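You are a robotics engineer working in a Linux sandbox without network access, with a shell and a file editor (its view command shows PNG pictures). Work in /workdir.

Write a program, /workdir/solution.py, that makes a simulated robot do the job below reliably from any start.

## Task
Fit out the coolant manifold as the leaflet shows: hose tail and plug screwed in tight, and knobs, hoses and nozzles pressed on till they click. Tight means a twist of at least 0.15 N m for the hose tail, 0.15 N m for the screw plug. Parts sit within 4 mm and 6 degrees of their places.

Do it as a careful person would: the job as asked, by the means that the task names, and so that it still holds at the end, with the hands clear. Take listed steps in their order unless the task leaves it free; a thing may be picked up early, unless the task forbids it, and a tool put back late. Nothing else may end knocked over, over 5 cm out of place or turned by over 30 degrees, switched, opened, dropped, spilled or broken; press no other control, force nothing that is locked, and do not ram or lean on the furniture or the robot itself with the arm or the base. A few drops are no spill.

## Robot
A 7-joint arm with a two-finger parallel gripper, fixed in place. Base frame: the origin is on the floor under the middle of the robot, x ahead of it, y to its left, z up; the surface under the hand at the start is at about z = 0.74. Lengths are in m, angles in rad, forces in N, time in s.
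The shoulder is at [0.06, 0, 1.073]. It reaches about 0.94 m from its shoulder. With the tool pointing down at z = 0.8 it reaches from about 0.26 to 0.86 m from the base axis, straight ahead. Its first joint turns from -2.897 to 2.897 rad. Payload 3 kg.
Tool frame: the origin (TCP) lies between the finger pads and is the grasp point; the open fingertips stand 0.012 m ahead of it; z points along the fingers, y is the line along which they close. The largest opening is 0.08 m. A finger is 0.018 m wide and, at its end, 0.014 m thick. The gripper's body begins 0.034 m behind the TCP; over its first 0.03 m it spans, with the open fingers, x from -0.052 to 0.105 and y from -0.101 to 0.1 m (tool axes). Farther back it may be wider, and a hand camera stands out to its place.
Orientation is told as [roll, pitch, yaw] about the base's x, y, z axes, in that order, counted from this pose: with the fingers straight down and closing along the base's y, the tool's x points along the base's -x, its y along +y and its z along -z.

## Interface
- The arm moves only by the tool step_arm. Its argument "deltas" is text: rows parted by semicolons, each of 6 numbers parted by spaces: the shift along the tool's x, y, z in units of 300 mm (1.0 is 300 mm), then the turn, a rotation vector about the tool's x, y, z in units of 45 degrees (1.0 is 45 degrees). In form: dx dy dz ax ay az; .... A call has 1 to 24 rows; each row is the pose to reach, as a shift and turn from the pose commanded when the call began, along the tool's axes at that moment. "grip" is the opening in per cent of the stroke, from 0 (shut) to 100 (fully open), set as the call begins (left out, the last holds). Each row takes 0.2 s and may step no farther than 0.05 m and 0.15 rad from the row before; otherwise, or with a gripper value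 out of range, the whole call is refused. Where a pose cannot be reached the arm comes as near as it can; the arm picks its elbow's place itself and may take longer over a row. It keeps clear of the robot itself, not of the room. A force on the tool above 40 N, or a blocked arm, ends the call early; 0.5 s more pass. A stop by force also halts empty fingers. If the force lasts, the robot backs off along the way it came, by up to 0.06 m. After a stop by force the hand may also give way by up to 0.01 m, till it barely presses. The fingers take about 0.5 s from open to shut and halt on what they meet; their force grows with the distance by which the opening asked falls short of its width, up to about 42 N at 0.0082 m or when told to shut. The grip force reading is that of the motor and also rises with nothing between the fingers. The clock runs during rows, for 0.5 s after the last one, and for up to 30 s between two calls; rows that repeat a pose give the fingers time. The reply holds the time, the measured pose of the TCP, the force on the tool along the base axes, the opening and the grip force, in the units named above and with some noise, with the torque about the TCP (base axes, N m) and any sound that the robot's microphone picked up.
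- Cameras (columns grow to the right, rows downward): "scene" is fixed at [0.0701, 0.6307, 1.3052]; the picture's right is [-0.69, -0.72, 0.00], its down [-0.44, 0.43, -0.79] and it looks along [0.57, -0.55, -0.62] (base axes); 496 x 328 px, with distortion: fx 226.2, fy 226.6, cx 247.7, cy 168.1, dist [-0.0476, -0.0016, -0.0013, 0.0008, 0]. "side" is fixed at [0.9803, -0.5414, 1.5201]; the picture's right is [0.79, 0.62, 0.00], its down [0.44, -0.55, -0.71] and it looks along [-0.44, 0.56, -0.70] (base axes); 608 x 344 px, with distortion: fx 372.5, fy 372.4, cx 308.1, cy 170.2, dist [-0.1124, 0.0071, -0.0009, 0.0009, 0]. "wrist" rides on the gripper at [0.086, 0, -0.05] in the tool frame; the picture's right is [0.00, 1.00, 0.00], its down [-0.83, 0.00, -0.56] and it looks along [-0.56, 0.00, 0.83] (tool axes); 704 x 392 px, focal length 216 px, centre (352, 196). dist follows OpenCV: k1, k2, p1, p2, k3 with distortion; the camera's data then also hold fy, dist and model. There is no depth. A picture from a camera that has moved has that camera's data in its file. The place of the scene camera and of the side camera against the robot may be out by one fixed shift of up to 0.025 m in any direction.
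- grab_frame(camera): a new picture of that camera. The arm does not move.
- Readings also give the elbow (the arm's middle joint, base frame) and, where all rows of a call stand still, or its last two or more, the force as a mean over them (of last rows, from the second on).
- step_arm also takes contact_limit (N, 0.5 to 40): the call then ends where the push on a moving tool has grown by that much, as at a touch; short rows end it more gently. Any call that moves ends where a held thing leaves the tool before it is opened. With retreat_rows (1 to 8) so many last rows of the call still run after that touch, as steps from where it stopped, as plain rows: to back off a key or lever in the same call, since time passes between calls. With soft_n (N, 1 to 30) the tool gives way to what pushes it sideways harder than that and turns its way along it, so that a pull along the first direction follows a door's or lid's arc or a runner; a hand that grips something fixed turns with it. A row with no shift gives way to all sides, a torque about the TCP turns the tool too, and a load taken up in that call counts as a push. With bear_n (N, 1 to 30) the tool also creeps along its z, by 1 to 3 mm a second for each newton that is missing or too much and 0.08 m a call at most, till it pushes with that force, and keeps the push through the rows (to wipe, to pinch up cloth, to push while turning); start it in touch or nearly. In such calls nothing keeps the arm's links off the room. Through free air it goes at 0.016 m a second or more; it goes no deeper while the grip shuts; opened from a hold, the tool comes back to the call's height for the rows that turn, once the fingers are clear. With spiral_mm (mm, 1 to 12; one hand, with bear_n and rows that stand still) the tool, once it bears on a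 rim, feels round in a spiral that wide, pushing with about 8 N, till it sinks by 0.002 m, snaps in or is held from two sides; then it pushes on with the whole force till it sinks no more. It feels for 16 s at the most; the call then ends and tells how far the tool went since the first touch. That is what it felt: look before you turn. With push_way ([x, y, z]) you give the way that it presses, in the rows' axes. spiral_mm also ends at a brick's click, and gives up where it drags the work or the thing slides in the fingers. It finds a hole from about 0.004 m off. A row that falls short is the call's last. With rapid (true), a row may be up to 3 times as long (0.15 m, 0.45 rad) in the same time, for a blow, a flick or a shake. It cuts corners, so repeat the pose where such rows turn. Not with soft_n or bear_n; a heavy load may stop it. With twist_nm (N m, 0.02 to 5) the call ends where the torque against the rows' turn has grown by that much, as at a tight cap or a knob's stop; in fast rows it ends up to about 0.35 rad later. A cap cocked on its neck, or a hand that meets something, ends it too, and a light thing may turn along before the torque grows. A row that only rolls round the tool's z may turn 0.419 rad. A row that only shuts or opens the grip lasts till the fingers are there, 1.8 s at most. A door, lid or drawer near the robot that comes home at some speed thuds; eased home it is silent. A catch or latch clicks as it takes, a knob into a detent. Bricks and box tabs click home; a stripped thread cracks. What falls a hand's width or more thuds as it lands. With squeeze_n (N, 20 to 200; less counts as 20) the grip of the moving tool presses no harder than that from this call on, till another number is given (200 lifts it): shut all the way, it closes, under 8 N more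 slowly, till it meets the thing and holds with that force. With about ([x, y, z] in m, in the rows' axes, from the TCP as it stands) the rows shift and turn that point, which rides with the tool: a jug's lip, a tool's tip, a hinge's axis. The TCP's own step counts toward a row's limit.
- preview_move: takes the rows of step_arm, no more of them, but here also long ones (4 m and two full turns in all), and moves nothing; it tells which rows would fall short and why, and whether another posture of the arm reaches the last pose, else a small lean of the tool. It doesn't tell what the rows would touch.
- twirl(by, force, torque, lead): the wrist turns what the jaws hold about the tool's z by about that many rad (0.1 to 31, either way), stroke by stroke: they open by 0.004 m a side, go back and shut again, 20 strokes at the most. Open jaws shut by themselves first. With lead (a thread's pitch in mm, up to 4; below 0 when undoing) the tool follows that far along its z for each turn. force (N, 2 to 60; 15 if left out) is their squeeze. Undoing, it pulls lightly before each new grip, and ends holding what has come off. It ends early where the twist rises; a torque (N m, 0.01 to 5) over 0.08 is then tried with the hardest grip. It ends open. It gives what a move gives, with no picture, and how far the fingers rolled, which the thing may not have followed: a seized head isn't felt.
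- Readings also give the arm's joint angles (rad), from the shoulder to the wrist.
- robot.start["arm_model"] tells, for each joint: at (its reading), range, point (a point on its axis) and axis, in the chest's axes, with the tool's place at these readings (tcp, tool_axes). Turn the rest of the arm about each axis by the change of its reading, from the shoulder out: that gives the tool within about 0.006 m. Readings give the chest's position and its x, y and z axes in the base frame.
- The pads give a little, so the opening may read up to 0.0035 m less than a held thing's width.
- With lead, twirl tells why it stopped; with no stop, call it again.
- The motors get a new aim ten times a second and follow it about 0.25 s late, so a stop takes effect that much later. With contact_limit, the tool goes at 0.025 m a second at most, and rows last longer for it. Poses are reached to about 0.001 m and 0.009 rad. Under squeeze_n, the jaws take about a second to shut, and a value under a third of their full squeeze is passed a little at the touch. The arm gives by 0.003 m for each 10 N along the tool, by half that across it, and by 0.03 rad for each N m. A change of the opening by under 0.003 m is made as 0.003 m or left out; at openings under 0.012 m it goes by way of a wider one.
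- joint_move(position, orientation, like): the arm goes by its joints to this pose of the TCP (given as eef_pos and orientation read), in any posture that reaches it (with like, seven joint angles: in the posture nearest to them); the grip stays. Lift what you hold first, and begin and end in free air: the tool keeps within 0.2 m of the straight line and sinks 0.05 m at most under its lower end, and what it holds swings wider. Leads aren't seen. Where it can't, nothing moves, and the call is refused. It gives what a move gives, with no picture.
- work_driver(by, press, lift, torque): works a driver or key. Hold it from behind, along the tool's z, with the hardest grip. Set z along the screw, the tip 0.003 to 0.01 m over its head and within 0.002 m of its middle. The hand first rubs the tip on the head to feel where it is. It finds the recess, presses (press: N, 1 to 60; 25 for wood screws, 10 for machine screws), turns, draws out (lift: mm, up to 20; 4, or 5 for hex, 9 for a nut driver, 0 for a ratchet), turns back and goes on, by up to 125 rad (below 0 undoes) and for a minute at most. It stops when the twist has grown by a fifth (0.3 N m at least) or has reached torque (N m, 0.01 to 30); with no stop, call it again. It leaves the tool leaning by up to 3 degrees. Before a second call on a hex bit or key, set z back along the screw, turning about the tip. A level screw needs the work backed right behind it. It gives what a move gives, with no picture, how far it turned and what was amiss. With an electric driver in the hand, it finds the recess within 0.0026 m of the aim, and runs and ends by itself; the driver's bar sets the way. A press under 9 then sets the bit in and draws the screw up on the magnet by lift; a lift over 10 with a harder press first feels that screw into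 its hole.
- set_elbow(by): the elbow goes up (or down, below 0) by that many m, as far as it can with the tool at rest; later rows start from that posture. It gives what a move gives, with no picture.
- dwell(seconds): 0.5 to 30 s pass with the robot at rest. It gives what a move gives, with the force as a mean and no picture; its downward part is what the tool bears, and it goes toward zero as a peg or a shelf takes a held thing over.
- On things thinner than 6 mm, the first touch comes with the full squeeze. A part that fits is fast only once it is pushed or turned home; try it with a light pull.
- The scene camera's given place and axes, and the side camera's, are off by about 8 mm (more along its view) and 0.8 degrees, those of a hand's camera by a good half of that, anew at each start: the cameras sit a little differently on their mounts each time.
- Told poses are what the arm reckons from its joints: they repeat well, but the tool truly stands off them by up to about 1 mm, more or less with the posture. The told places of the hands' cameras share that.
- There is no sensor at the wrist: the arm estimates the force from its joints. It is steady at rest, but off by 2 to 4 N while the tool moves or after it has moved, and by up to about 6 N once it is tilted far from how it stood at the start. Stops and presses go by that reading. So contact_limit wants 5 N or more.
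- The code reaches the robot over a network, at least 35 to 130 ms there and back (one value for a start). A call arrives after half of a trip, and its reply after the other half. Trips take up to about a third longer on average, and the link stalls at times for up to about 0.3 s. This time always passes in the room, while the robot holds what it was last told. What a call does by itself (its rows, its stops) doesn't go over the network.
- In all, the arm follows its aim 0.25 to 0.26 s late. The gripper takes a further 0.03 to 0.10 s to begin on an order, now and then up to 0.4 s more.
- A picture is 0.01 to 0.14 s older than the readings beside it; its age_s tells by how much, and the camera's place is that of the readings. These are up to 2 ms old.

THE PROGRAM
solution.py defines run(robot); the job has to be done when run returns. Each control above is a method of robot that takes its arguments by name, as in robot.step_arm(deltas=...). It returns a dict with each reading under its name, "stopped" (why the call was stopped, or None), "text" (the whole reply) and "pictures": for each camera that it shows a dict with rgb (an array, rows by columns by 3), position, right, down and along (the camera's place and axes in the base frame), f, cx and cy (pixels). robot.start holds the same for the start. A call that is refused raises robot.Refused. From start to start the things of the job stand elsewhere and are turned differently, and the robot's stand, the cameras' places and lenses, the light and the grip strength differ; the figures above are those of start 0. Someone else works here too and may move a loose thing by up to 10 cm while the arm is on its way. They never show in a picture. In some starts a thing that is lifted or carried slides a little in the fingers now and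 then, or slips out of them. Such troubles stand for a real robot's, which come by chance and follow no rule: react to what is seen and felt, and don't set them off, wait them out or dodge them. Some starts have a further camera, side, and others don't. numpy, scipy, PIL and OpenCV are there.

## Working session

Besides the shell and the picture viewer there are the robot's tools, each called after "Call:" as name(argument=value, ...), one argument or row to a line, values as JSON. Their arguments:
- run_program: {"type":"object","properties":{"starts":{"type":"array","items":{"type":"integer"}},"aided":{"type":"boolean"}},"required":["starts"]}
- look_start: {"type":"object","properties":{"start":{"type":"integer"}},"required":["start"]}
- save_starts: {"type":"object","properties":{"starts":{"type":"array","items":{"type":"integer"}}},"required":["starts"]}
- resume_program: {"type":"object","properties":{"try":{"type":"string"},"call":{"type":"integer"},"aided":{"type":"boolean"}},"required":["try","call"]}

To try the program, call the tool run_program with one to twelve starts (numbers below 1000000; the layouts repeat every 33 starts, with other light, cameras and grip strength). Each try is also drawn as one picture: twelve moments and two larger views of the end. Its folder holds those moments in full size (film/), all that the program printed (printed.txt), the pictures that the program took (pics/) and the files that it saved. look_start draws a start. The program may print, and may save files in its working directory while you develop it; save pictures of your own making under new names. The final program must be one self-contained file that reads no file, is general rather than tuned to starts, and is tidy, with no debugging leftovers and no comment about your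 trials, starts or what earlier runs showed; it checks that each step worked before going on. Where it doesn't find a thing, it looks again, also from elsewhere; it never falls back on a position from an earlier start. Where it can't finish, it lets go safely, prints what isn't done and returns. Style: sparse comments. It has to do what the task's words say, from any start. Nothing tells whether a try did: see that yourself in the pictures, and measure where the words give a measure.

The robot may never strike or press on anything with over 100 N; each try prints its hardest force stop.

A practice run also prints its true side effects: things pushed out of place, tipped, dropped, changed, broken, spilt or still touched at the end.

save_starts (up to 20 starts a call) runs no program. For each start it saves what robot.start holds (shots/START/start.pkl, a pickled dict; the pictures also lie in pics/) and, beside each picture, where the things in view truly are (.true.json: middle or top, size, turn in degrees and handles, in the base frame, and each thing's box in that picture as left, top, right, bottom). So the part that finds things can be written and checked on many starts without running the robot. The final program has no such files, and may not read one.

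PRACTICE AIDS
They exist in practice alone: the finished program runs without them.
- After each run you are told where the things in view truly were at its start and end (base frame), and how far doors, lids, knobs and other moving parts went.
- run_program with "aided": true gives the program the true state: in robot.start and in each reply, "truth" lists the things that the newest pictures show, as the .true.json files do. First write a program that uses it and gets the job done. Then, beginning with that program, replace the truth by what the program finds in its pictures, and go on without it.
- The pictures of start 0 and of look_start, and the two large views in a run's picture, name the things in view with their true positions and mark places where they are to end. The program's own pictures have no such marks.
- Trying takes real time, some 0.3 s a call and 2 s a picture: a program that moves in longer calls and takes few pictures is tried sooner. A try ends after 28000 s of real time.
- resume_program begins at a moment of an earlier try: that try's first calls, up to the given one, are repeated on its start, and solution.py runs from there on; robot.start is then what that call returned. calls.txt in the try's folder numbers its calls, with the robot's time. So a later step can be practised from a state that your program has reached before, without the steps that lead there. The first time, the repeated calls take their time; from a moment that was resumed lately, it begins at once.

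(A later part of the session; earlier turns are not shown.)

```bash
cd /workdir; cat src/c_sight.py src/d_bench.py
```

```text
# ---------------------------------------------------------------- pictures

TABLE_GREEN = np.array([80, 103, 85], np.float32)


def ramp(x, low, high):
    return np.clip((x - low) / (high - low), 0, 1).astype(np.float32)


def colour_map(image, name):
    r, g, b = cv2.split(cv2.GaussianBlur(image, (0, 0), .6))
    redness, warmth = (r - g) / (r + 12), (r - b) / (r + 12)
    if name == 'red':
        return ramp(redness, .25, .5) * ramp((g - b) / (r + 12), .2, .13)
    if name == 'orange':
        return ramp(redness, .18, .38) * ramp((g - b) / (r + 12), .09, .15)
    if name == 'brass':
        return ramp(warmth, .24, .44) * ramp(redness, .42, .3)
    if name == 'blue':
        return ramp((b - g) / (b + 12), .18, .38)
    if name == 'paper':
        return ramp(np.minimum(r, b), 110, 140) * ramp((g - r) / (g + 3), .16, .1)
    greenness = (g - r) / (g + 20)
    return np.maximum(ramp(g, 42, 24), ramp(greenness, .13, .07) * ramp(g, 125, 70) * ramp(warmth, .2, .1))


class Eye:
    """The wrist camera: its place on the hand and its colour balance."""

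    def __init__(self, start):
        self.mount = CAMERA.copy()
        pixels = start['pictures']['wrist']['rgb'][:240].reshape(-1, 3).astype(np.float32)
        green = pixels[(pixels[:, 1] > 1.1 * pixels[:, 0]) & (pixels[:, 1] > .98 * pixels[:, 2]) & (pixels[:, 1] > 55)]
        self.gain = TABLE_GREEN / np.median(green, 0) if len(green) > 2000 else np.ones(3, np.float32)


class View:
    """A picture of the wrist camera."""

    def __init__(self, eye, picture, position, gap):
        self.eye, self.gap = eye, gap
        axes = Rotation.from_matrix(np.c_[picture['right'], picture['down'], picture['along']]).as_matrix()
        self.tool = pose(position, axes @ CAMERA[:3, :3].T)
        self.image = picture['rgb'].astype(np.float32) * eye.gain
        self.size = np.array(self.image.shape[1::-1])
        self.f, self.centre = picture['f'], np.array([picture['cx'], picture['cy']]) - .5
        self.maps = {}

    @property
    def camera(self):
        return self.tool @ self.eye.mount

    def colour(self, name):
        if name not in self.maps:
            self.maps[name] = colour_map(self.image, name)
        return self.maps[name]

    def project(self, points):
        camera = self.camera
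        q = (points - camera[:3, 3]) @ camera[:3, :3]
        return q[..., :2] / np.maximum(q[..., 2:], 1e-3) * self.f + self.centre

    def on_level(self, pixels, z):
        camera = self.camera
        rays = np.c_[(pixels - self.centre) / self.f, np.ones(len(pixels))] @ camera[:3, :3].T
        return camera[:3, 3] + rays * (z - camera[2, 3]) / np.minimum(rays[:, 2:], -1e-3)

    def sees(self, points, solids=None):
        pixels = self.project(points)
        seen = ((pixels > 4) & (pixels < self.size - 5)).all(1)
        seen[seen] = ~hand(self.gap, True).hide(self.eye.mount[:3, 3], apply(inv(self.tool), points[seen]))
        if solids is not None:
            seen[seen] = ~solids.hide(self.camera[:3, 3], points[seen])
        return seen

    def sample(self, name, points):
        x, y = np.moveaxis(np.clip(self.project(points) + .5, 0, self.size - 1).astype(int), -1, 0)
        return self.colour(name)[y, x]

    def blobs(self, name, z):
        _, _, stats, centres = cv2.connectedComponentsWithStats((self.colour(name) > .5).astype(np.uint8))
        return self.on_level(centres[1:][stats[1:, 4] >= 8], z)

    def outline(self, pieces, count):
        """Points on the silhouette of the first count pieces, with their normals in the picture."""
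        hulls = []
        for corners in pieces:
            pixels = self.project(corners)
            order = cv2.convexHull(pixels.astype(np.float32), returnPoints=False)[:, 0]
            a, side = pixels[order], np.roll(pixels[order], -1, 0) - pixels[order]
            length = norm(side) + 1e-9
            normal = np.c_[side[:, 1], -side[:, 0]] / length[:, None]
            if np.abs(a).max() < 3000 and length.sum() > 4:
                hulls.append((corners[order], a, length, normal, (a * normal).sum(1), len(hulls) < count))
        points, normals = [np.zeros((0, 3))], [np.zeros((0, 2))]
        for corners, a, length, normal, _, wanted in hulls:
            if not wanted:
                break
            ends = np.cumsum(length)
            along = np.arange(.75, ends[-1], 1.5)
            i = np.searchsorted(ends, along)
            point = corners[i] + (np.roll(corners, -1, 0) - corners)[i] * (1 - (ends[i] - along) / length[i])[:, None]
            pixel, keep = self.project(point), np.ones(len(i), bool)
            for _, b, _, planes, levels, _ in hulls:
                if b is not a and (b.min(0) < a.max(0) + 3).all() and (a.min(0) < b.max(0) + 3).all():
                    keep &= (pixel @ planes.T - levels).max(1) > -.01
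                    keep &= ((pixel + 1.5 * normal[i]) @ planes.T - levels).max(1) > .7
            points.append(point[keep])
            normals.append(normal[i][keep])
        return np.concatenate(points), np.concatenate(normals)

    def edges(self, pixels, normals, reach, colour):
        """How far along each normal the colour ends, and how clearly."""
        steps = np.arange(-reach - 3, reach + 3.01, .5)
        lines = pixels[:, None] + steps[:, None] * normals[:, None]
        across = .6 * np.c_[-normals[:, 1], normals[:, 0]][:, None]

        def profile(image):
            return sum(cv2.remap(image, (lines + k * across).astype(np.float32), None, cv2.INTER_LINEAR,
                                 borderMode=cv2.BORDER_REPLICATE) for k in (-1, 0, 1)) / 3

        rgb = profile(self.image)
        strength = norm(rgb[:, 4:] - rgb[:, :-4])[:, 4:-4]
        if colour:
            inside = profile(self.colour(colour)) - (rgb[..., 1] / 100 if colour == 'black' else 0)
            strength = 10 * np.sqrt(strength) * np.maximum(inside[:, 2:-10] - inside[:, 10:-2], 0)
        rows, best = np.arange(len(pixels)), strength.argmax(1)
        change = rgb[rows, best + 9] - rgb[rows, best + 3]
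        change /= norm(change)[:, None] + 1e-6
        slope = np.maximum(((rgb[:, 2:] - rgb[:, :-2]) * change[:, None]).sum(2), 0) ** 2
        offset = steps[best + 6]
        for _ in range(4):
            weight = slope * np.exp(-.5 * ((steps[1:-1] - offset[:, None]) / 1.3) ** 2) + 1e-12
            offset = (weight * steps[1:-1]).sum(1) / weight.sum(1)
        return offset, strength[rows, best] > 15

    def measure(self, groups, T, reach, solids):
        """Outline points, their pixels per metre of motion, and where the picture's edges lie."""
        found = []
        for colour, pieces, covers in groups:
            points, normals = self.outline([apply(T, corners) for corners in pieces + covers], len(pieces))
            seen = self.sees(points, solids)
            if seen.any():
                points, normals = points[seen], normals[seen]
                found.append((points, normals) + self.edges(self.project(points), normals, reach, colour))
        if not found:
            return np.zeros((0, 3)), np.zeros((0, 3)), np.zeros(0), np.zeros(0, bool)
        points, normals, offset, clear = map(np.concatenate, zip(*found))
        camera = self.camera
        q = (points - camera[:3, 3]) @ camera[:3, :3]
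        gain = np.c_[normals, -(normals * q[:, :2]).sum(1) / q[:, 2]] * self.f / q[:, 2:]
        return points, gain @ camera[:3, :3].T, offset, clear

    def cover(self, shape, T):
        """Area of the shape's silhouette that has its colour, less the area that has not."""
        pixels = [self.project(apply(T, corners)) for corners in shape.pieces]
        low = np.clip(np.concatenate(pixels).min(0), 0, self.size - 1).astype(int)
        high = np.clip(np.concatenate(pixels).max(0), 0, self.size - 1).astype(int) + 1
        mask = np.zeros((high - low)[::-1], np.uint8)
        for corners in pixels:
            cv2.fillConvexPoly(mask, cv2.convexHull(np.round(np.clip(corners - low, -999, 999)).astype(np.int32)), 1)
        inside = self.colour(shape.colour)[low[1]:high[1], low[0]:high[0]][mask > 0]
        return (2 * inside - 1).sum() * (norm(T[:3, 3] - self.camera[:3, 3]) / self.f) ** 2


def fit(groups, T, views, reaches, spread, solids=None, axes=np.eye(3), pivot=np.zeros(3), eye=None):
    """Moves T (and the camera's mount, if eye is given) till the outlines lie on the pictures' edges.

    spread: how far T may be expected to shift along and turn about each of the axes.
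    """
    stiffness = np.diag(4 / np.square(list(spread) + ([.01] * 3 + [.01] * 3 if eye else [])))
    moved = np.zeros(len(stiffness))
    for reach in reaches:
        centre = apply(T, pivot)[0]
        rows, offsets = [], []
        for view in views:
            points, gain, offset, clear = view.measure(groups, T, reach, solids)
            row = [gain @ axes, np.cross(points - centre, gain) @ axes]
            if eye:
                camera = view.camera
                row += [-gain @ camera[:3, :3], -np.cross(points - camera[:3, 3], gain) @ camera[:3, :3]]
            rows.append(np.hstack(row)[clear])
            offsets.append(offset[clear])
        J, offset = np.concatenate(rows), np.concatenate(offsets)
        step = np.zeros(len(moved))
        for scale in max(.4, reach / 4) * np.array([3, 2, 1.4, 1, 1, 1]):
            weighted = J.T / (1 + ((J @ step - offset) / scale) ** 2) ** 2
            step = np.linalg.solve(weighted @ J + stiffness, weighted @ offset - stiffness @ moved)
        moved += step
        R = turn(axes @ step[3:6])
        T = pose(centre + axes @ step[:3] - R @ centre, R) @ T
        if eye:
            eye.mount = eye.mount @ pose(step[6:9], turn(step[9:]))
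    return T


def agreement(groups, T, views, solids=None):
    """Per view: the number of outline points that lie on an edge, and the number in sight."""
    measured = [view.measure(groups, T, 2, solids) for view in views]
    return np.array([((clear & (np.abs(offset) < 1.1)).sum(), len(clear)) for _, _, offset, clear in measured])


def share(counts):
    hits, total = np.reshape(counts, (-1, 2)).sum(0)
    return hits / max(total, 25)


def group(shape):
    return [(shape.colour, shape.pieces, [])]


FITTING_GROUPS = [('orange', BALLS, STEMS), ('brass', STEMS, BALLS)]
MANIFOLD_GROUPS = FITTING_GROUPS + [(None, HOLES, BALLS + STEMS), (None, TOP, BALLS + STEMS)]


def spot_manifold(view, table):
    """A row of three orange balls beside a row of three brass stems."""
    level = table - TABLE * MM
    balls, stems = view.blobs('orange', level + .009), view.blobs('brass', level + .008)
    best, least = None, .012
    if len(balls) < 3 or len(stems) < 2:
        return None
    for a, b in combinations(balls, 2):
        if abs(norm(a - b) - 2 * ROWS[0] * MM) < .016:
            for y in ((a - b) / norm(a - b), (b - a) / norm(a - b)):
                x = np.cross(y, Z)
                T = pose((a + b) / 2 - ROW_OFF * MM * x - .009 * Z, np.c_[x, y, Z])
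                wanted = apply(T, MM * np.array([(-ROW_OFF, row, 8) for row in ROWS]))
                error = np.sort(norm(wanted[:, None] - stems).min(1))[1] + norm(balls - (a + b) / 2).min()
                if error < least and x @ T[:3, 3] > 0:
                    best, least = T, error
    return best


def spot_leaflet(views, manifold):
    """The middle of the leaflet's foot, with x pointing behind it, and how well it shows."""
    slope = LEAN[:3, 2]
    rim = apply(LEAN, np.r_[np.outer(np.linspace(-.2, .2, 21), Y),
                            [(0, side * .21, up) for side in (-1, 1) for up in np.linspace(.01, .13, 7)]])
    outward = np.r_[[-X] * 21, [-Y] * 7, [Y] * 7]
    inward = np.r_[[slope] * 21, [Y] * 7, [-Y] * 7]
    centre, span, step = np.array([(.21, 0, 0), (.16, .26, 32 * DEG), (.01, .02, 4 * DEG)])
    for margin in (.012, .006, .003):
        grid = np.stack(np.meshgrid(*[np.arange(-a, a + b / 2, b) for a, b in zip(span, step)]), -1).reshape(-1, 3)
        grid += centre
        frames = np.tile(pose(), (len(grid), 1, 1))
        frames[:, :3, :3], frames[:, :3, 3] = turn(np.outer(grid[:, 2], Z)), np.c_[grid[:, :2], grid[:, 0] * 0 + TABLE * MM]
        inside, outside = (apply(manifold @ frames, rim + margin * way) for way in (inward, outward))
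        score = sum(np.clip(view.sample('paper', inside) - view.sample('paper', outside), -.3, 1).mean(1)
                    for view in views) / len(views)
        centre, span, step = grid[score.argmax()], step * 1.5, step / 3
    blocks = Boxes([(manifold, *box) for box in BLOCKS])
    spread = [.004, .004, 1e-5, 1e-5, 1e-5, .02]
    return fit([('paper', SHEET, [])], manifold @ frames[score.argmax()], views, (6, 4, 3, 2), spread, blocks), score.max()


# ---------------------------------------------------------------- the bench

class Thing:
    def __init__(self, shape, T):
        self.shape, self.T, self.seated, self.tries = shape, T, False, 0

    @property
    def skin(self):
        return apply(self.T, self.shape.skin)

    @property
    def middle(self):
        return apply(self.T, self.shape.middle)[0]


def resting(shape, direction):
    """Orientations in which the shape can stand or lie, in families."""
    yaws = np.arange(0, shape.repeat - .01, 20 * DEG) if shape.repeat else [0]
    families = [[turn(Z * yaw) for yaw in yaws]]
    if shape.height < .02:
        families.append([turn(X * np.pi)])
    rolls = np.arange(0, shape.repeat - .01, 45 * DEG if shape.keyed else 30 * DEG) if shape.repeat else [0]
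    for side in (direction, direction + np.pi):
        families.append([turn(Z * (side + yaw)) @ turn(Y * shape.lying) @ turn(Z * roll)
                         for yaw in np.arange(-4, 4) * np.pi / 8 for roll in rolls])
    return families


class Bench:
    """What is known of the manifold, its trays, the leaflet and the parts."""

    def __init__(self, frame):
        self.frame, self.things = frame, []
        self.leaflet = frame @ pose((.06, 0, TABLE * MM))

    @property
    def table(self):
        return self.frame[2, 3] + TABLE * MM

    def at(self, x, y, height=0.):
        return apply(self.frame, np.array([x, y, TABLE * MM + height]))[0]

    def solids(self):
        return Boxes([(self.frame, *box) for box in BLOCKS + TABS]
                     + [(self.leaflet @ T, low, high) for T, low, high in LEAFLET])

    def support(self, points):
        """Height of the surface under points."""
        local = apply(inv(self.frame), points)[:, :2] / MM
        level = np.full(len(local), float(TABLE))
        for low, high in BLOCKS:
            level[((local > low[:2]) & (local < high[:2])).all(1)] = high[2]
        return self.frame[2, 3] + level * MM

    def obstacles(self, without=None):
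        return Obstacles(self, [thing for thing in self.things if thing is not without])

    def lost(self, view):
        """The loose things whose places the view shows empty."""
        gone, solids = [], self.solids()
        for thing in self.things:
            core = thing.middle + .6 * (thing.skin - thing.middle)
            if thing.seated or norm(thing.middle - view.camera[:3, 3]) > .35 or view.sees(core, solids).mean() < .8:
                continue
            colours = [view.sample(name, core) for name in {other.shape.colour for other in self.things}]
            if np.max(colours, 0).mean() < .4:
                gone.append(thing)
        return gone

    def refine(self, shape, T, views, reaches=(4, 3, 2, 2), level=True):
        """The pose that fits the views best, and how many outline points agree with it."""
        solids, spin = self.solids(), .3 if shape.repeat else 1e-5
        T = fit(group(shape), T, views, reaches, [.005] * 3 + [.15, .15, spin], solids, T[:3, :3], shape.middle)
        lean = swing(T[:3, 2], Z * np.sign(T[2, 2]))
        if level and norm(lean) < min(8 * DEG, .002 / shape.height):
            middle = apply(T, shape.middle)[0]
            T = pose(middle, turn(lean)) @ pose(-middle) @ T
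            T = fit(group(shape), T, views, (2, 2), [.004] * 3 + [1e-5, 1e-5, spin], solids, pivot=shape.middle)
        return T, agreement(group(shape), T, views, solids)

    def identify(self, shapes, spots, direction, views, known=()):
        """The shape and pose that best explain the views around some spots."""
        guesses = list(known)
        for shape in shapes:
            for family in resting(shape, direction):
                poses = []
                for spot, R in product(spots, family):
                    foot = spot - R @ shape.middle
                    foot[2] = self.support(spot[None])[0] - (shape.hull @ R[2]).min()
                    poses.append(pose(foot, R))
                guesses.append((shape, max(poses, key=lambda T: sum(view.cover(shape, T) for view in views[:3]))))
        best, most = None, 0
        for shape, T in guesses:
            T, counts = self.refine(shape, T, views, (8, 6, 4, 3, 2, 2))
            scale = [norm(T[:3, 3] - view.camera[:3, 3]) for view in views]
            score = np.dot(1.4 * counts[:, 0] - .4 * counts[:, 1], scale)
            sunk = self.table - apply(T, shape.hull)[:, 2].min()
            score *= (share(counts) > .5) * (sunk < .0035)
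            if shape is KNOB and abs(T[2, 2]) > .9:
                score *= 1 if self.shows_bore(T, views) == (T[2, 2] < 0) else .5
            if score > most:
                best, most = Thing(shape, T), score
        return best, most

    @staticmethod
    def shows_bore(T, views):
        top = apply(T, np.array([0, 0, KNOB.height * (T[2, 2] > 0)]))
        ring = top + lathe((9, 0), sides=8)

        def red(view, points):
            x, y = np.clip(view.project(points) + .5, 0, view.size - 1).astype(int).T
            return np.median(view.image[y, x, 0])

        return np.median([red(view, top + lathe((2, 0), sides=8)) / (red(view, ring) + 1) for view in views]) < .8

    def best_views(self, spot, views, count=4):
        solids = self.solids()
        near = [view for view in views if view.sees(spot + lathe((9, 0), (9, 8), sides=4), solids).mean() > .7]
        return sorted(near, key=lambda view: norm(view.camera[:3, 3] - spot))[:count]

    def find(self, shapes, views):
        """Looks for the shapes all over the bench; a shape may be named more than once."""
        cell = 4 * MM
        x, y = np.meshgrid(np.arange(-.36, .34, cell), np.arange(-.64, .64, cell))
        grid = apply(self.frame, np.c_[x.ravel(), y.ravel(), np.zeros(x.size)])
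        grid[:, 2] = self.support(grid) + 8 * MM
        behind = apply(inv(self.leaflet), grid)
        taken = np.concatenate([apply(self.frame, FITTINGS)] + [thing.skin for thing in self.things if thing.seated])
        free = (behind[:, 0] < 0) | (np.abs(behind[:, 1]) > .215)
        free &= cKDTree(taken[:, :2]).query(grid[:, :2], distance_upper_bound=4 * MM)[0] > 1
        solids = self.solids()
        distances = [norm(grid - view.camera[:3, 3]) for view in views]
        weights = np.array([view.sees(grid, solids) * (d < .6) / d ** 2 for view, d in zip(views, distances)])
        free &= (weights > 0).sum(0) > 1
        found = []
        for colour in sorted({shape.colour for shape in shapes}):
            kinds = sorted({shape for shape in shapes if shape.colour == colour}, key=lambda shape: shape.name)
            votes = (weights * [view.sample(colour, grid) for view in views]).sum(0) / (weights.sum(0) + 1e-9)
            votes = ((votes > .55) & free).reshape(x.shape).astype(np.uint8)
            for _ in range(14):
                density = cv2.GaussianBlur(votes.astype(np.float32), (0, 0), 1.8) * votes
                if density.max() < .4:
                    break
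                labels = cv2.connectedComponents(votes)[1].ravel()
                peak = grid[density.argmax()]
                patch = labels == labels[density.argmax()]
                if patch.sum() < 600:
                    centre = grid[patch].mean(0)
                    direction = heading(np.linalg.svd(grid[patch, :2] - centre[:2], full_matrices=False)[2][0])
                    near = self.best_views(peak, views)
                    spots = [centre, peak] if norm(centre - peak) > cell else [centre]
                    thing, score = self.identify(kinds, spots, direction, near) if len(near) > 1 else (None, 0)
                    if thing:
                        found.append((score, thing))
                        patch = cKDTree(thing.skin[:, :2]).query(grid[:, :2], distance_upper_bound=.009)[0] < 1
                        patch |= norm(grid - peak) < .008
                votes[patch.reshape(x.shape)] = 0
        wanted, things = list(shapes), []
        for _, thing in sorted(found, key=lambda entry: -entry[0]):
            if thing.shape in wanted and all(norm(thing.middle - other.middle) > .012 for other in things):
                wanted.remove(thing.shape)
                things.append(thing)
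        return things


class Obstacles:
    """The bench as it stands, for checking poses of the hand."""

    def __init__(self, bench, things):
        self.table, self.solids = bench.table, bench.solids()
        self.wall = inv(bench.frame)
        self.parts = np.concatenate([apply(bench.frame, np.r_[FITTINGS, PEGS])] + [thing.skin for thing in things])
        self.points = np.r_[self.parts, self.solids.edges(.008)]
        self.tree = cKDTree(self.parts)

    def height_over(self, points):
        """Distance of points from the table, the solids and the back wall."""
        return np.min([self.solids.distance(points).min(-1), points[..., 2] - self.table,
                       BACK_WALL - (points @ self.wall[0, :3] + self.wall[0, 3])], axis=0)

    def room(self, poses, gap):
        """For each pose: room under the fingertips, beside the fingers and around the hand's body."""
        boxes = hand(gap)
        corners = self.height_over(apply(poses, boxes.corners.reshape(-1, 3)))
        room = np.c_[corners[:, :8 * FINGER_BOXES].min(1), np.full(len(poses), .05), corners[:, 8 * FINGER_BOXES:].min(1)]
        for k, T in enumerate(poses):
            local = (self.points - T[:3, 3]) @ T[:3, :3]
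            local = local[(np.abs(local - (.02, 0, -.14)) < (.125, .13, .18)).all(1)]
            if len(local):
                distance = boxes.distance(local)
                room[k, 1:] = np.minimum(room[k, 1:], (distance[:, :FINGER_BOXES].min(), distance[:, FINGER_BOXES:].min()))
        return room

    def clearance(self, poses, gap, load=None):
        least = self.room(poses, gap).min()
        if load is not None:
            points = apply(poses, load)
            least = min(least, self.height_over(points).min(), self.tree.query(points, distance_upper_bound=.03)[0].min())
        return least

    def blocks_sight(self, eye, target):
        line = np.linspace(target + (eye - target) * .03 / norm(eye - target), eye, 30)
        return self.solids.hide(eye, target[None])[0] or self.tree.query(line)[0].min() < .01
```

```bash
cd /workdir; cat src/e_arm.py src/f_plan.py
```

```text
# ---------------------------------------------------------------- the arm

def lean_and_yaw(T):
    lean = swing(-Z, T[:3, 2])
    return lean, heading(turn(-lean) @ -T[:3, 0])


def unwound(T, q):
    """The hand's yaw, counted on the side of the wrist's dead zone that posture q is on."""
    rough = q[0] + q[2] - q[6]
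    return rough + wrap(lean_and_yaw(T)[1] - rough)


def leg(a, b, yaw_a, yaw_b, step=.03):
    """Poses from a (left out) to b, a row apart."""
    lean_a, lean_b = lean_and_yaw(a)[0], lean_and_yaw(b)[0]
    count = max(norm(b[:3, 3] - a[:3, 3]) / step, (abs(yaw_b - yaw_a) + norm(lean_b - lean_a)) / .12)
    return np.array([pose(a[:3, 3] + t * (b[:3, 3] - a[:3, 3]),
                          turn(lean_a + t * (lean_b - lean_a)) @ facing(yaw_a + t * (yaw_b - yaw_a)))
                     for t in np.linspace(0, 1, int(count) + 2)[1:]])


class Arm:
    """The robot's calls, its latest readings and its reach."""

    def __init__(self, robot):
        self.robot, start = robot, robot.start
        model = start['arm_model']
        chest = pose(start['chest position'], np.array(start['chest axes']).T)
        self.pivots = apply(chest, np.array(model['point']))
        self.axes = np.array(model['axis']) @ chest[:3, :3].T
        self.axes /= norm(self.axes)[:, None]
        self.spins = np.cross(np.eye(3), self.axes[:, None])
        self.tool = chest @ pose(model['tcp'], np.array(model['tool_axes']).T)
        self.at = np.array(model['at'])
        self.low, self.high = np.array(model['range']).T
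        self.low[3] = .52
        self.clicks = 0
        self.read(start)

    def read(self, reply):
        self.T = pose(reply['eef_pos'], Rotation.from_euler('xyz', reply['orientation']).as_matrix() @ DOWN)
        self.q = np.array(reply['joint angles'])
        self.force = np.array(reply.get('mean force', reply['ft_force']))
        self.torque = np.array(reply['ft_torque'])
        self.gap, self.elbow = reply['finger_gap'], np.array(reply['elbow'])
        self.stopped = reply['stopped']
        self.clicks += any(word in str(reply.get('heard')) for word in ('snap', 'click'))
        return reply

    @property
    def yaw(self):
        return unwound(self.T, self.q)

    def forward(self, q):
        R, p, axes, pivots = np.eye(3), np.zeros(3), [], []
        for axis, pivot, K, angle in zip(self.axes, self.pivots, self.spins, q - self.at):
            axes.append(R @ axis)
            pivots.append(R @ pivot + p)
            R = R @ (np.eye(3) + np.sin(angle) * K + (1 - np.cos(angle)) * K @ K)
            p = pivots[-1] - R @ pivot
        T = pose(p, R) @ self.tool
        return T, np.c_[np.cross(axes, T[:3, 3] - pivots), .3 * np.array(axes)].T

    def solve(self, T, q, margin, centring):
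        for _ in range(25):
            q = np.clip(q, self.low + margin, self.high - margin)
            now, J = self.forward(q)
            error = np.r_[T[:3, 3] - now[:3, 3], .3 * turn_of(T[:3, :3] @ now[:3, :3].T)]
            if norm(error) < 5e-4:
                return q
            inverse = J.T @ np.linalg.inv(J @ J.T + 1e-4 * np.eye(6))
            step = inverse @ error - centring * q[2] * (np.eye(7) - inverse @ J)[2]
            q = q + step * min(1, .6 / np.abs(step).max())
        return None

    def posture(self, T):
        """Joint angles that reach T with the elbow up and well inside their ranges, or None."""
        if norm(T[:3, 3] - .21 * T[:3, 2] - self.pivots[1]) > .81:
            return None
        azimuth = heading(T[:3, 3] - self.pivots[0])
        roll = wrap(lean_and_yaw(T)[1] - azimuth - np.pi / 4) + np.pi / 4
        return self.solve(T, np.array([azimuth, .4, 0, 2, 0, .7, -roll]), .14, .5)

    def can_follow(self, poses):
        q = self.q
        for T in poses[::-2][::-1]:
            q = self.solve(T, q, .02, 0)
            if q is None:
                return False
        return True

    def rows(self, steps, **options):
        """One call; steps are poses in the frame of the tool as last commanded."""
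        table = np.c_[steps[:, :3, 3] / .3, turn_of(steps[:, :3, :3]) / (np.pi / 4)]
        deltas = '; '.join(' '.join(f'{value:.6f}' for value in row) for row in table)
        return self.read(self.robot.step_arm(deltas=deltas, **options))

    def follow(self, poses, **options):
        for part in np.array_split(poses, np.ceil(len(poses) / 21)):
            self.rows(inv(self.T) @ np.r_[part, part[[-1] * 3]], **options)
            if self.stopped:
                raise Trouble(f'the arm was stopped: {self.stopped}')
            if self.off(part[-1]) > .015:
                raise Trouble('the arm fell short')

    def off(self, T, point=np.zeros(3)):
        return norm(apply(T, point) - apply(self.T, point))[0] + .06 * norm(turn_of(T[:3, :3] @ self.T[:3, :3].T))

    def move(self, T, step=.03, **options):
        """A straight move with less than half a turn."""
        yaw = self.yaw
        self.follow(leg(self.T, T, yaw, yaw + wrap(lean_and_yaw(T)[1] - yaw), step), **options)

    def settle(self, T, point=np.zeros(3)):
        """Corrects the pose till the given point of the tool frame is where T has it."""
        for _ in range(4):
            if self.off(T, point) < .5 * MM:
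                break
            self.move(T)

    def nudge(self, shift=np.zeros(3), rotation=np.zeros(3), **options):
        """Adds to the commanded pose, in the base's axes, and feels the force at rest."""
        R = self.T[:3, :3]
        return self.rows(np.array([pose(shift @ R, turn(rotation @ R))] * 4), **options)

    def raise_elbow(self):
        """Brings the elbow back over the line to the wrist if it has wandered sideways."""
        across = np.cross(Z, self.T[:3, 3] - .21 * self.T[:3, 2] - self.pivots[1])
        if abs((self.elbow - self.pivots[1]) @ across) > .1 * norm(across):
            self.read(self.robot.set_elbow(by=.1))

    def grip(self, gap):
        self.rows(np.array([pose()] * 5), grip=float(np.clip(100 * gap / FULL_GAP, 0, 100)))


# ---------------------------------------------------------------- choosing grips

PITCHES = np.arange(-55, 65.1, 2.5) * DEG
PITCHED = np.array([pose(R=facing(0, pitch)) for pitch in PITCHES])
SPINS = np.array([pose(R=turn(Z * yaw)) for yaw in np.arange(24) * 15 * DEG])
NEEDED_ROOM = np.array([1, 1, 2.5]) * MM


class Grip:
    """A way to take a thing: the hand's pose, the thing's pose in it, and the jaws' widths."""

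    def __init__(self, T, held, width, opening, merit):
        self.T, self.held, self.width, self.opening, self.merit = T, held, width, opening, merit
        self.seat = self.pitch = None


def comfort(room):
    """A merit for the three kinds of room; minus infinity where one is too small."""
    merit = np.minimum(room, (.003, .005, .015)) @ (2, 2, 1) / MM
    return np.where((room >= NEEDED_ROOM).all(-1), merit, -np.inf)


def approach_comfort(obstacles, poses, opening):
    merit = comfort(obstacles.room(poses, opening))
    for lift in (.015, .035):
        good = np.isfinite(merit)
        if good.any():
            merit[good] = np.minimum(merit[good], comfort(obstacles.room(shifted(poses[good], lift * Z), opening)))
    return merit


def clears_own_part(shape, G, width):
    return hand(width + 2 * MM).distance(apply(inv(G), shape.skin)).min() > 0


def reachable(arm, T):
    return arm.posture(T) is not None and arm.posture(shifted(T, .04 * Z)) is not None


def fitting_grip(arm, obstacles, thing, seat):
    """The best grip with which an upright thing can go straight on its seat, or None."""
    shape, best, most = thing.shape, None, -np.inf
    if tilt_of(thing.T) > 5 * DEG:
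        return None
    spins = SPINS[[6, 18]] if shape is FLAT else SPINS
    for pitch in np.array([0] if shape.screw else [0, -6, 6, -12, 12, -18, 18, -25, 25, 32, 40, 48]) * DEG:
        if most > 28 - 20 * abs(pitch):
            break
        G = pose(shape.hold * Z, facing(0, pitch))
        picks, places = thing.T @ spins @ G, seat @ spins @ G
        at_seat = approach_comfort(obstacles, places, shape.width + .008)
        at_seat[[not (np.isfinite(merit) and reachable(arm, T)) for T, merit in zip(places, at_seat)]] = -np.inf
        for spare, cost in ((.013, 0), (.007, 4)):
            at_pick = approach_comfort(obstacles, picks, shape.width + spare)
            for i in np.nonzero(np.isfinite(at_pick))[0]:
                j = i if shape is BENT else at_seat.argmax()
                ahead = min(picks[i, :3, 3] @ -picks[i, :3, 0], 0) + min(places[j, :3, 3] @ -places[j, :3, 0], 0)
                merit = min(at_pick[i], at_seat[j]) + .1 * at_pick[i] + 3 * ahead - 20 * abs(pitch) - cost
                if merit > most and clears_own_part(shape, spins[i] @ G, shape.width) and reachable(arm, picks[i]):
                    most, best = merit, Grip(picks[i], inv(spins[i] @ G), shape.width, shape.width + spare, merit)
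                    best.seat = seat @ spins[j] @ inv(spins[i])
    return best


@lru_cache(None)
def side_grips(shape):
    """Poses of the hand in the shape's frame that close along its y, with width and merit."""
    grips = []
    for low, high, width in shape.zones:
        zone = np.outer(np.linspace(low, high, 20), Z)
        for height, pitch in product(np.linspace(low + .004, high - .004, 3), np.arange(-180, 180, 5) * DEG):
            for x, z in product((-5, 0, 5), (0, 3, 6, 8.5)):
                G = pose(height * Z, facing(0, pitch)) @ pose((-x * MM, 0, -z * MM))
                line = apply(inv(G), zone) / MM
                length = ((np.abs(line[:, 0]) < 8) & (line[:, 2] > -6) & (line[:, 2] < 11)).mean() * (high - low) / MM
                if length > 6.5:
                    grips.append((G, width, min(length, 12) - .3 * abs(x) - .4 * max(z - 3, 0)))
    return tuple(map(np.array, zip(*grips)))


def all_grips(thing):
    """Poses of the hand in the thing's frame that close about level."""
    shape, up = thing.shape, thing.T[2, :3]
    G, width, merit = side_grips(shape)
    if abs(up[2]) > .97:
        spins, costs = SPINS, np.zeros(len(SPINS))
    else:
        rolls = np.array([0, -8, 8, 180, 172, 188]) * DEG
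        spins = np.array([pose(R=turn(Z * (heading(up) + roll))) for roll in rolls])
        costs = np.array([0, 5, 5, 0, 5, 5])
    grips = [(spins[:, None] @ G).reshape(-1, 4, 4), np.tile(width, len(spins)), (merit - costs[:, None]).ravel()]
    if abs(up[2]) < .3 and shape.height < .055:
        along = heading(thing.T[:3, 2])
        middle = apply(thing.T, shape.height / 2 * Z)[0]
        ends = [inv(thing.T) @ pose(middle, facing(along + side, pitch * DEG)) @ pose((0, 0, -back * MM))
                for side in (-np.pi / 2, np.pi / 2) for pitch in range(-35, 50, 5) for back in (3, 5, 7)]
        extra = [ends, np.full(len(ends), shape.height), np.zeros(len(ends))]
        grips = [np.concatenate(pair) for pair in zip(grips, extra)]
    return grips


def setting_down(shape, G, width, tilt_now):
    """For each grip the best pitch of the hand at which to put the shape on the table, and its merit."""
    tilt = np.arccos(np.clip(G[:, 2, :3] @ PITCHED[:, 2, :3].T, -1, 1))
    merit = np.full(tilt.shape, -np.inf)
    slack = min(12 * DEG, .011 / shape.height)
    for rest, worth in ((np.pi, 0), (shape.lying, 60), (0, 120)):
        if rest < tilt_now + .5:
            near = np.abs(tilt - rest) < slack
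            merit[near] = worth - 1.2 * np.abs(tilt - rest)[near] / DEG
    k, p = np.nonzero(np.isfinite(merit))
    up = np.einsum('kij,kj->ki', G[k, :3, :3], PITCHED[p, 2, :3])
    ups, which = np.unique(up.round(3), axis=0, return_inverse=True)
    lowest = (ups @ shape.hull.T).min(1)[which.ravel()] - (up * G[k, :3, 3]).sum(1)
    room = apply(PITCHED, hand(width.max() + .008).corners.reshape(-1, 3))[..., 2].min(1)[p] - lowest
    merit[k, p] += np.where(room < 1.2 * MM, -np.inf, 2 * np.minimum(room, .003) / MM - 3 * np.abs(PITCHES[p]))
    return PITCHES[merit.argmax(1)], merit.max(1)


def handling_grip(arm, obstacles, thing):
    """The grip that brings a thing nearest to standing upright, or None."""
    shape = thing.shape
    G, width, merit = all_grips(thing)
    poses = thing.T @ G
    good = poses[:, 2, 2] < -.5
    for w in np.unique(width):
        some = good & (width == w)
        good[some] = apply(poses[some], hand(w + .007).corners.reshape(-1, 3))[..., 2].min(1) > obstacles.table + MM
    G, width, merit, poses = G[good], width[good], merit[good], poses[good]
    if not good.any():
        return None
    pitches, progress = setting_down(shape, G, width, tilt_of(thing.T))
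    merit = merit + progress - 3 * np.arccos(np.minimum(-poses[:, 2, 2], 1))
    best, most, reach = None, -np.inf, {}
    for k in np.argsort(-merit):
        if merit[k] + 31 <= most or not np.isfinite(merit[k]):
            break
        key = np.round(poses[k, :3, :3], 3).tobytes()
        for spare, cost in ((.013, 0), (.007, 4)):
            if reach.get(key) is False or merit[k] + comfort(obstacles.room(poses[[k]], width[k] + spare))[0] - cost <= most:
                continue
            if key not in reach:
                reach[key] = reachable(arm, poses[k])
            total = merit[k] + approach_comfort(obstacles, poses[[k]], width[k] + spare)[0] - cost
            if total > most and reach[key] and clears_own_part(shape, G[k], width[k]):
                most, best = total, Grip(poses[k], inv(G[k]), width[k], width[k] + spare, total)
                best.pitch = pitches[k]
    return best
```

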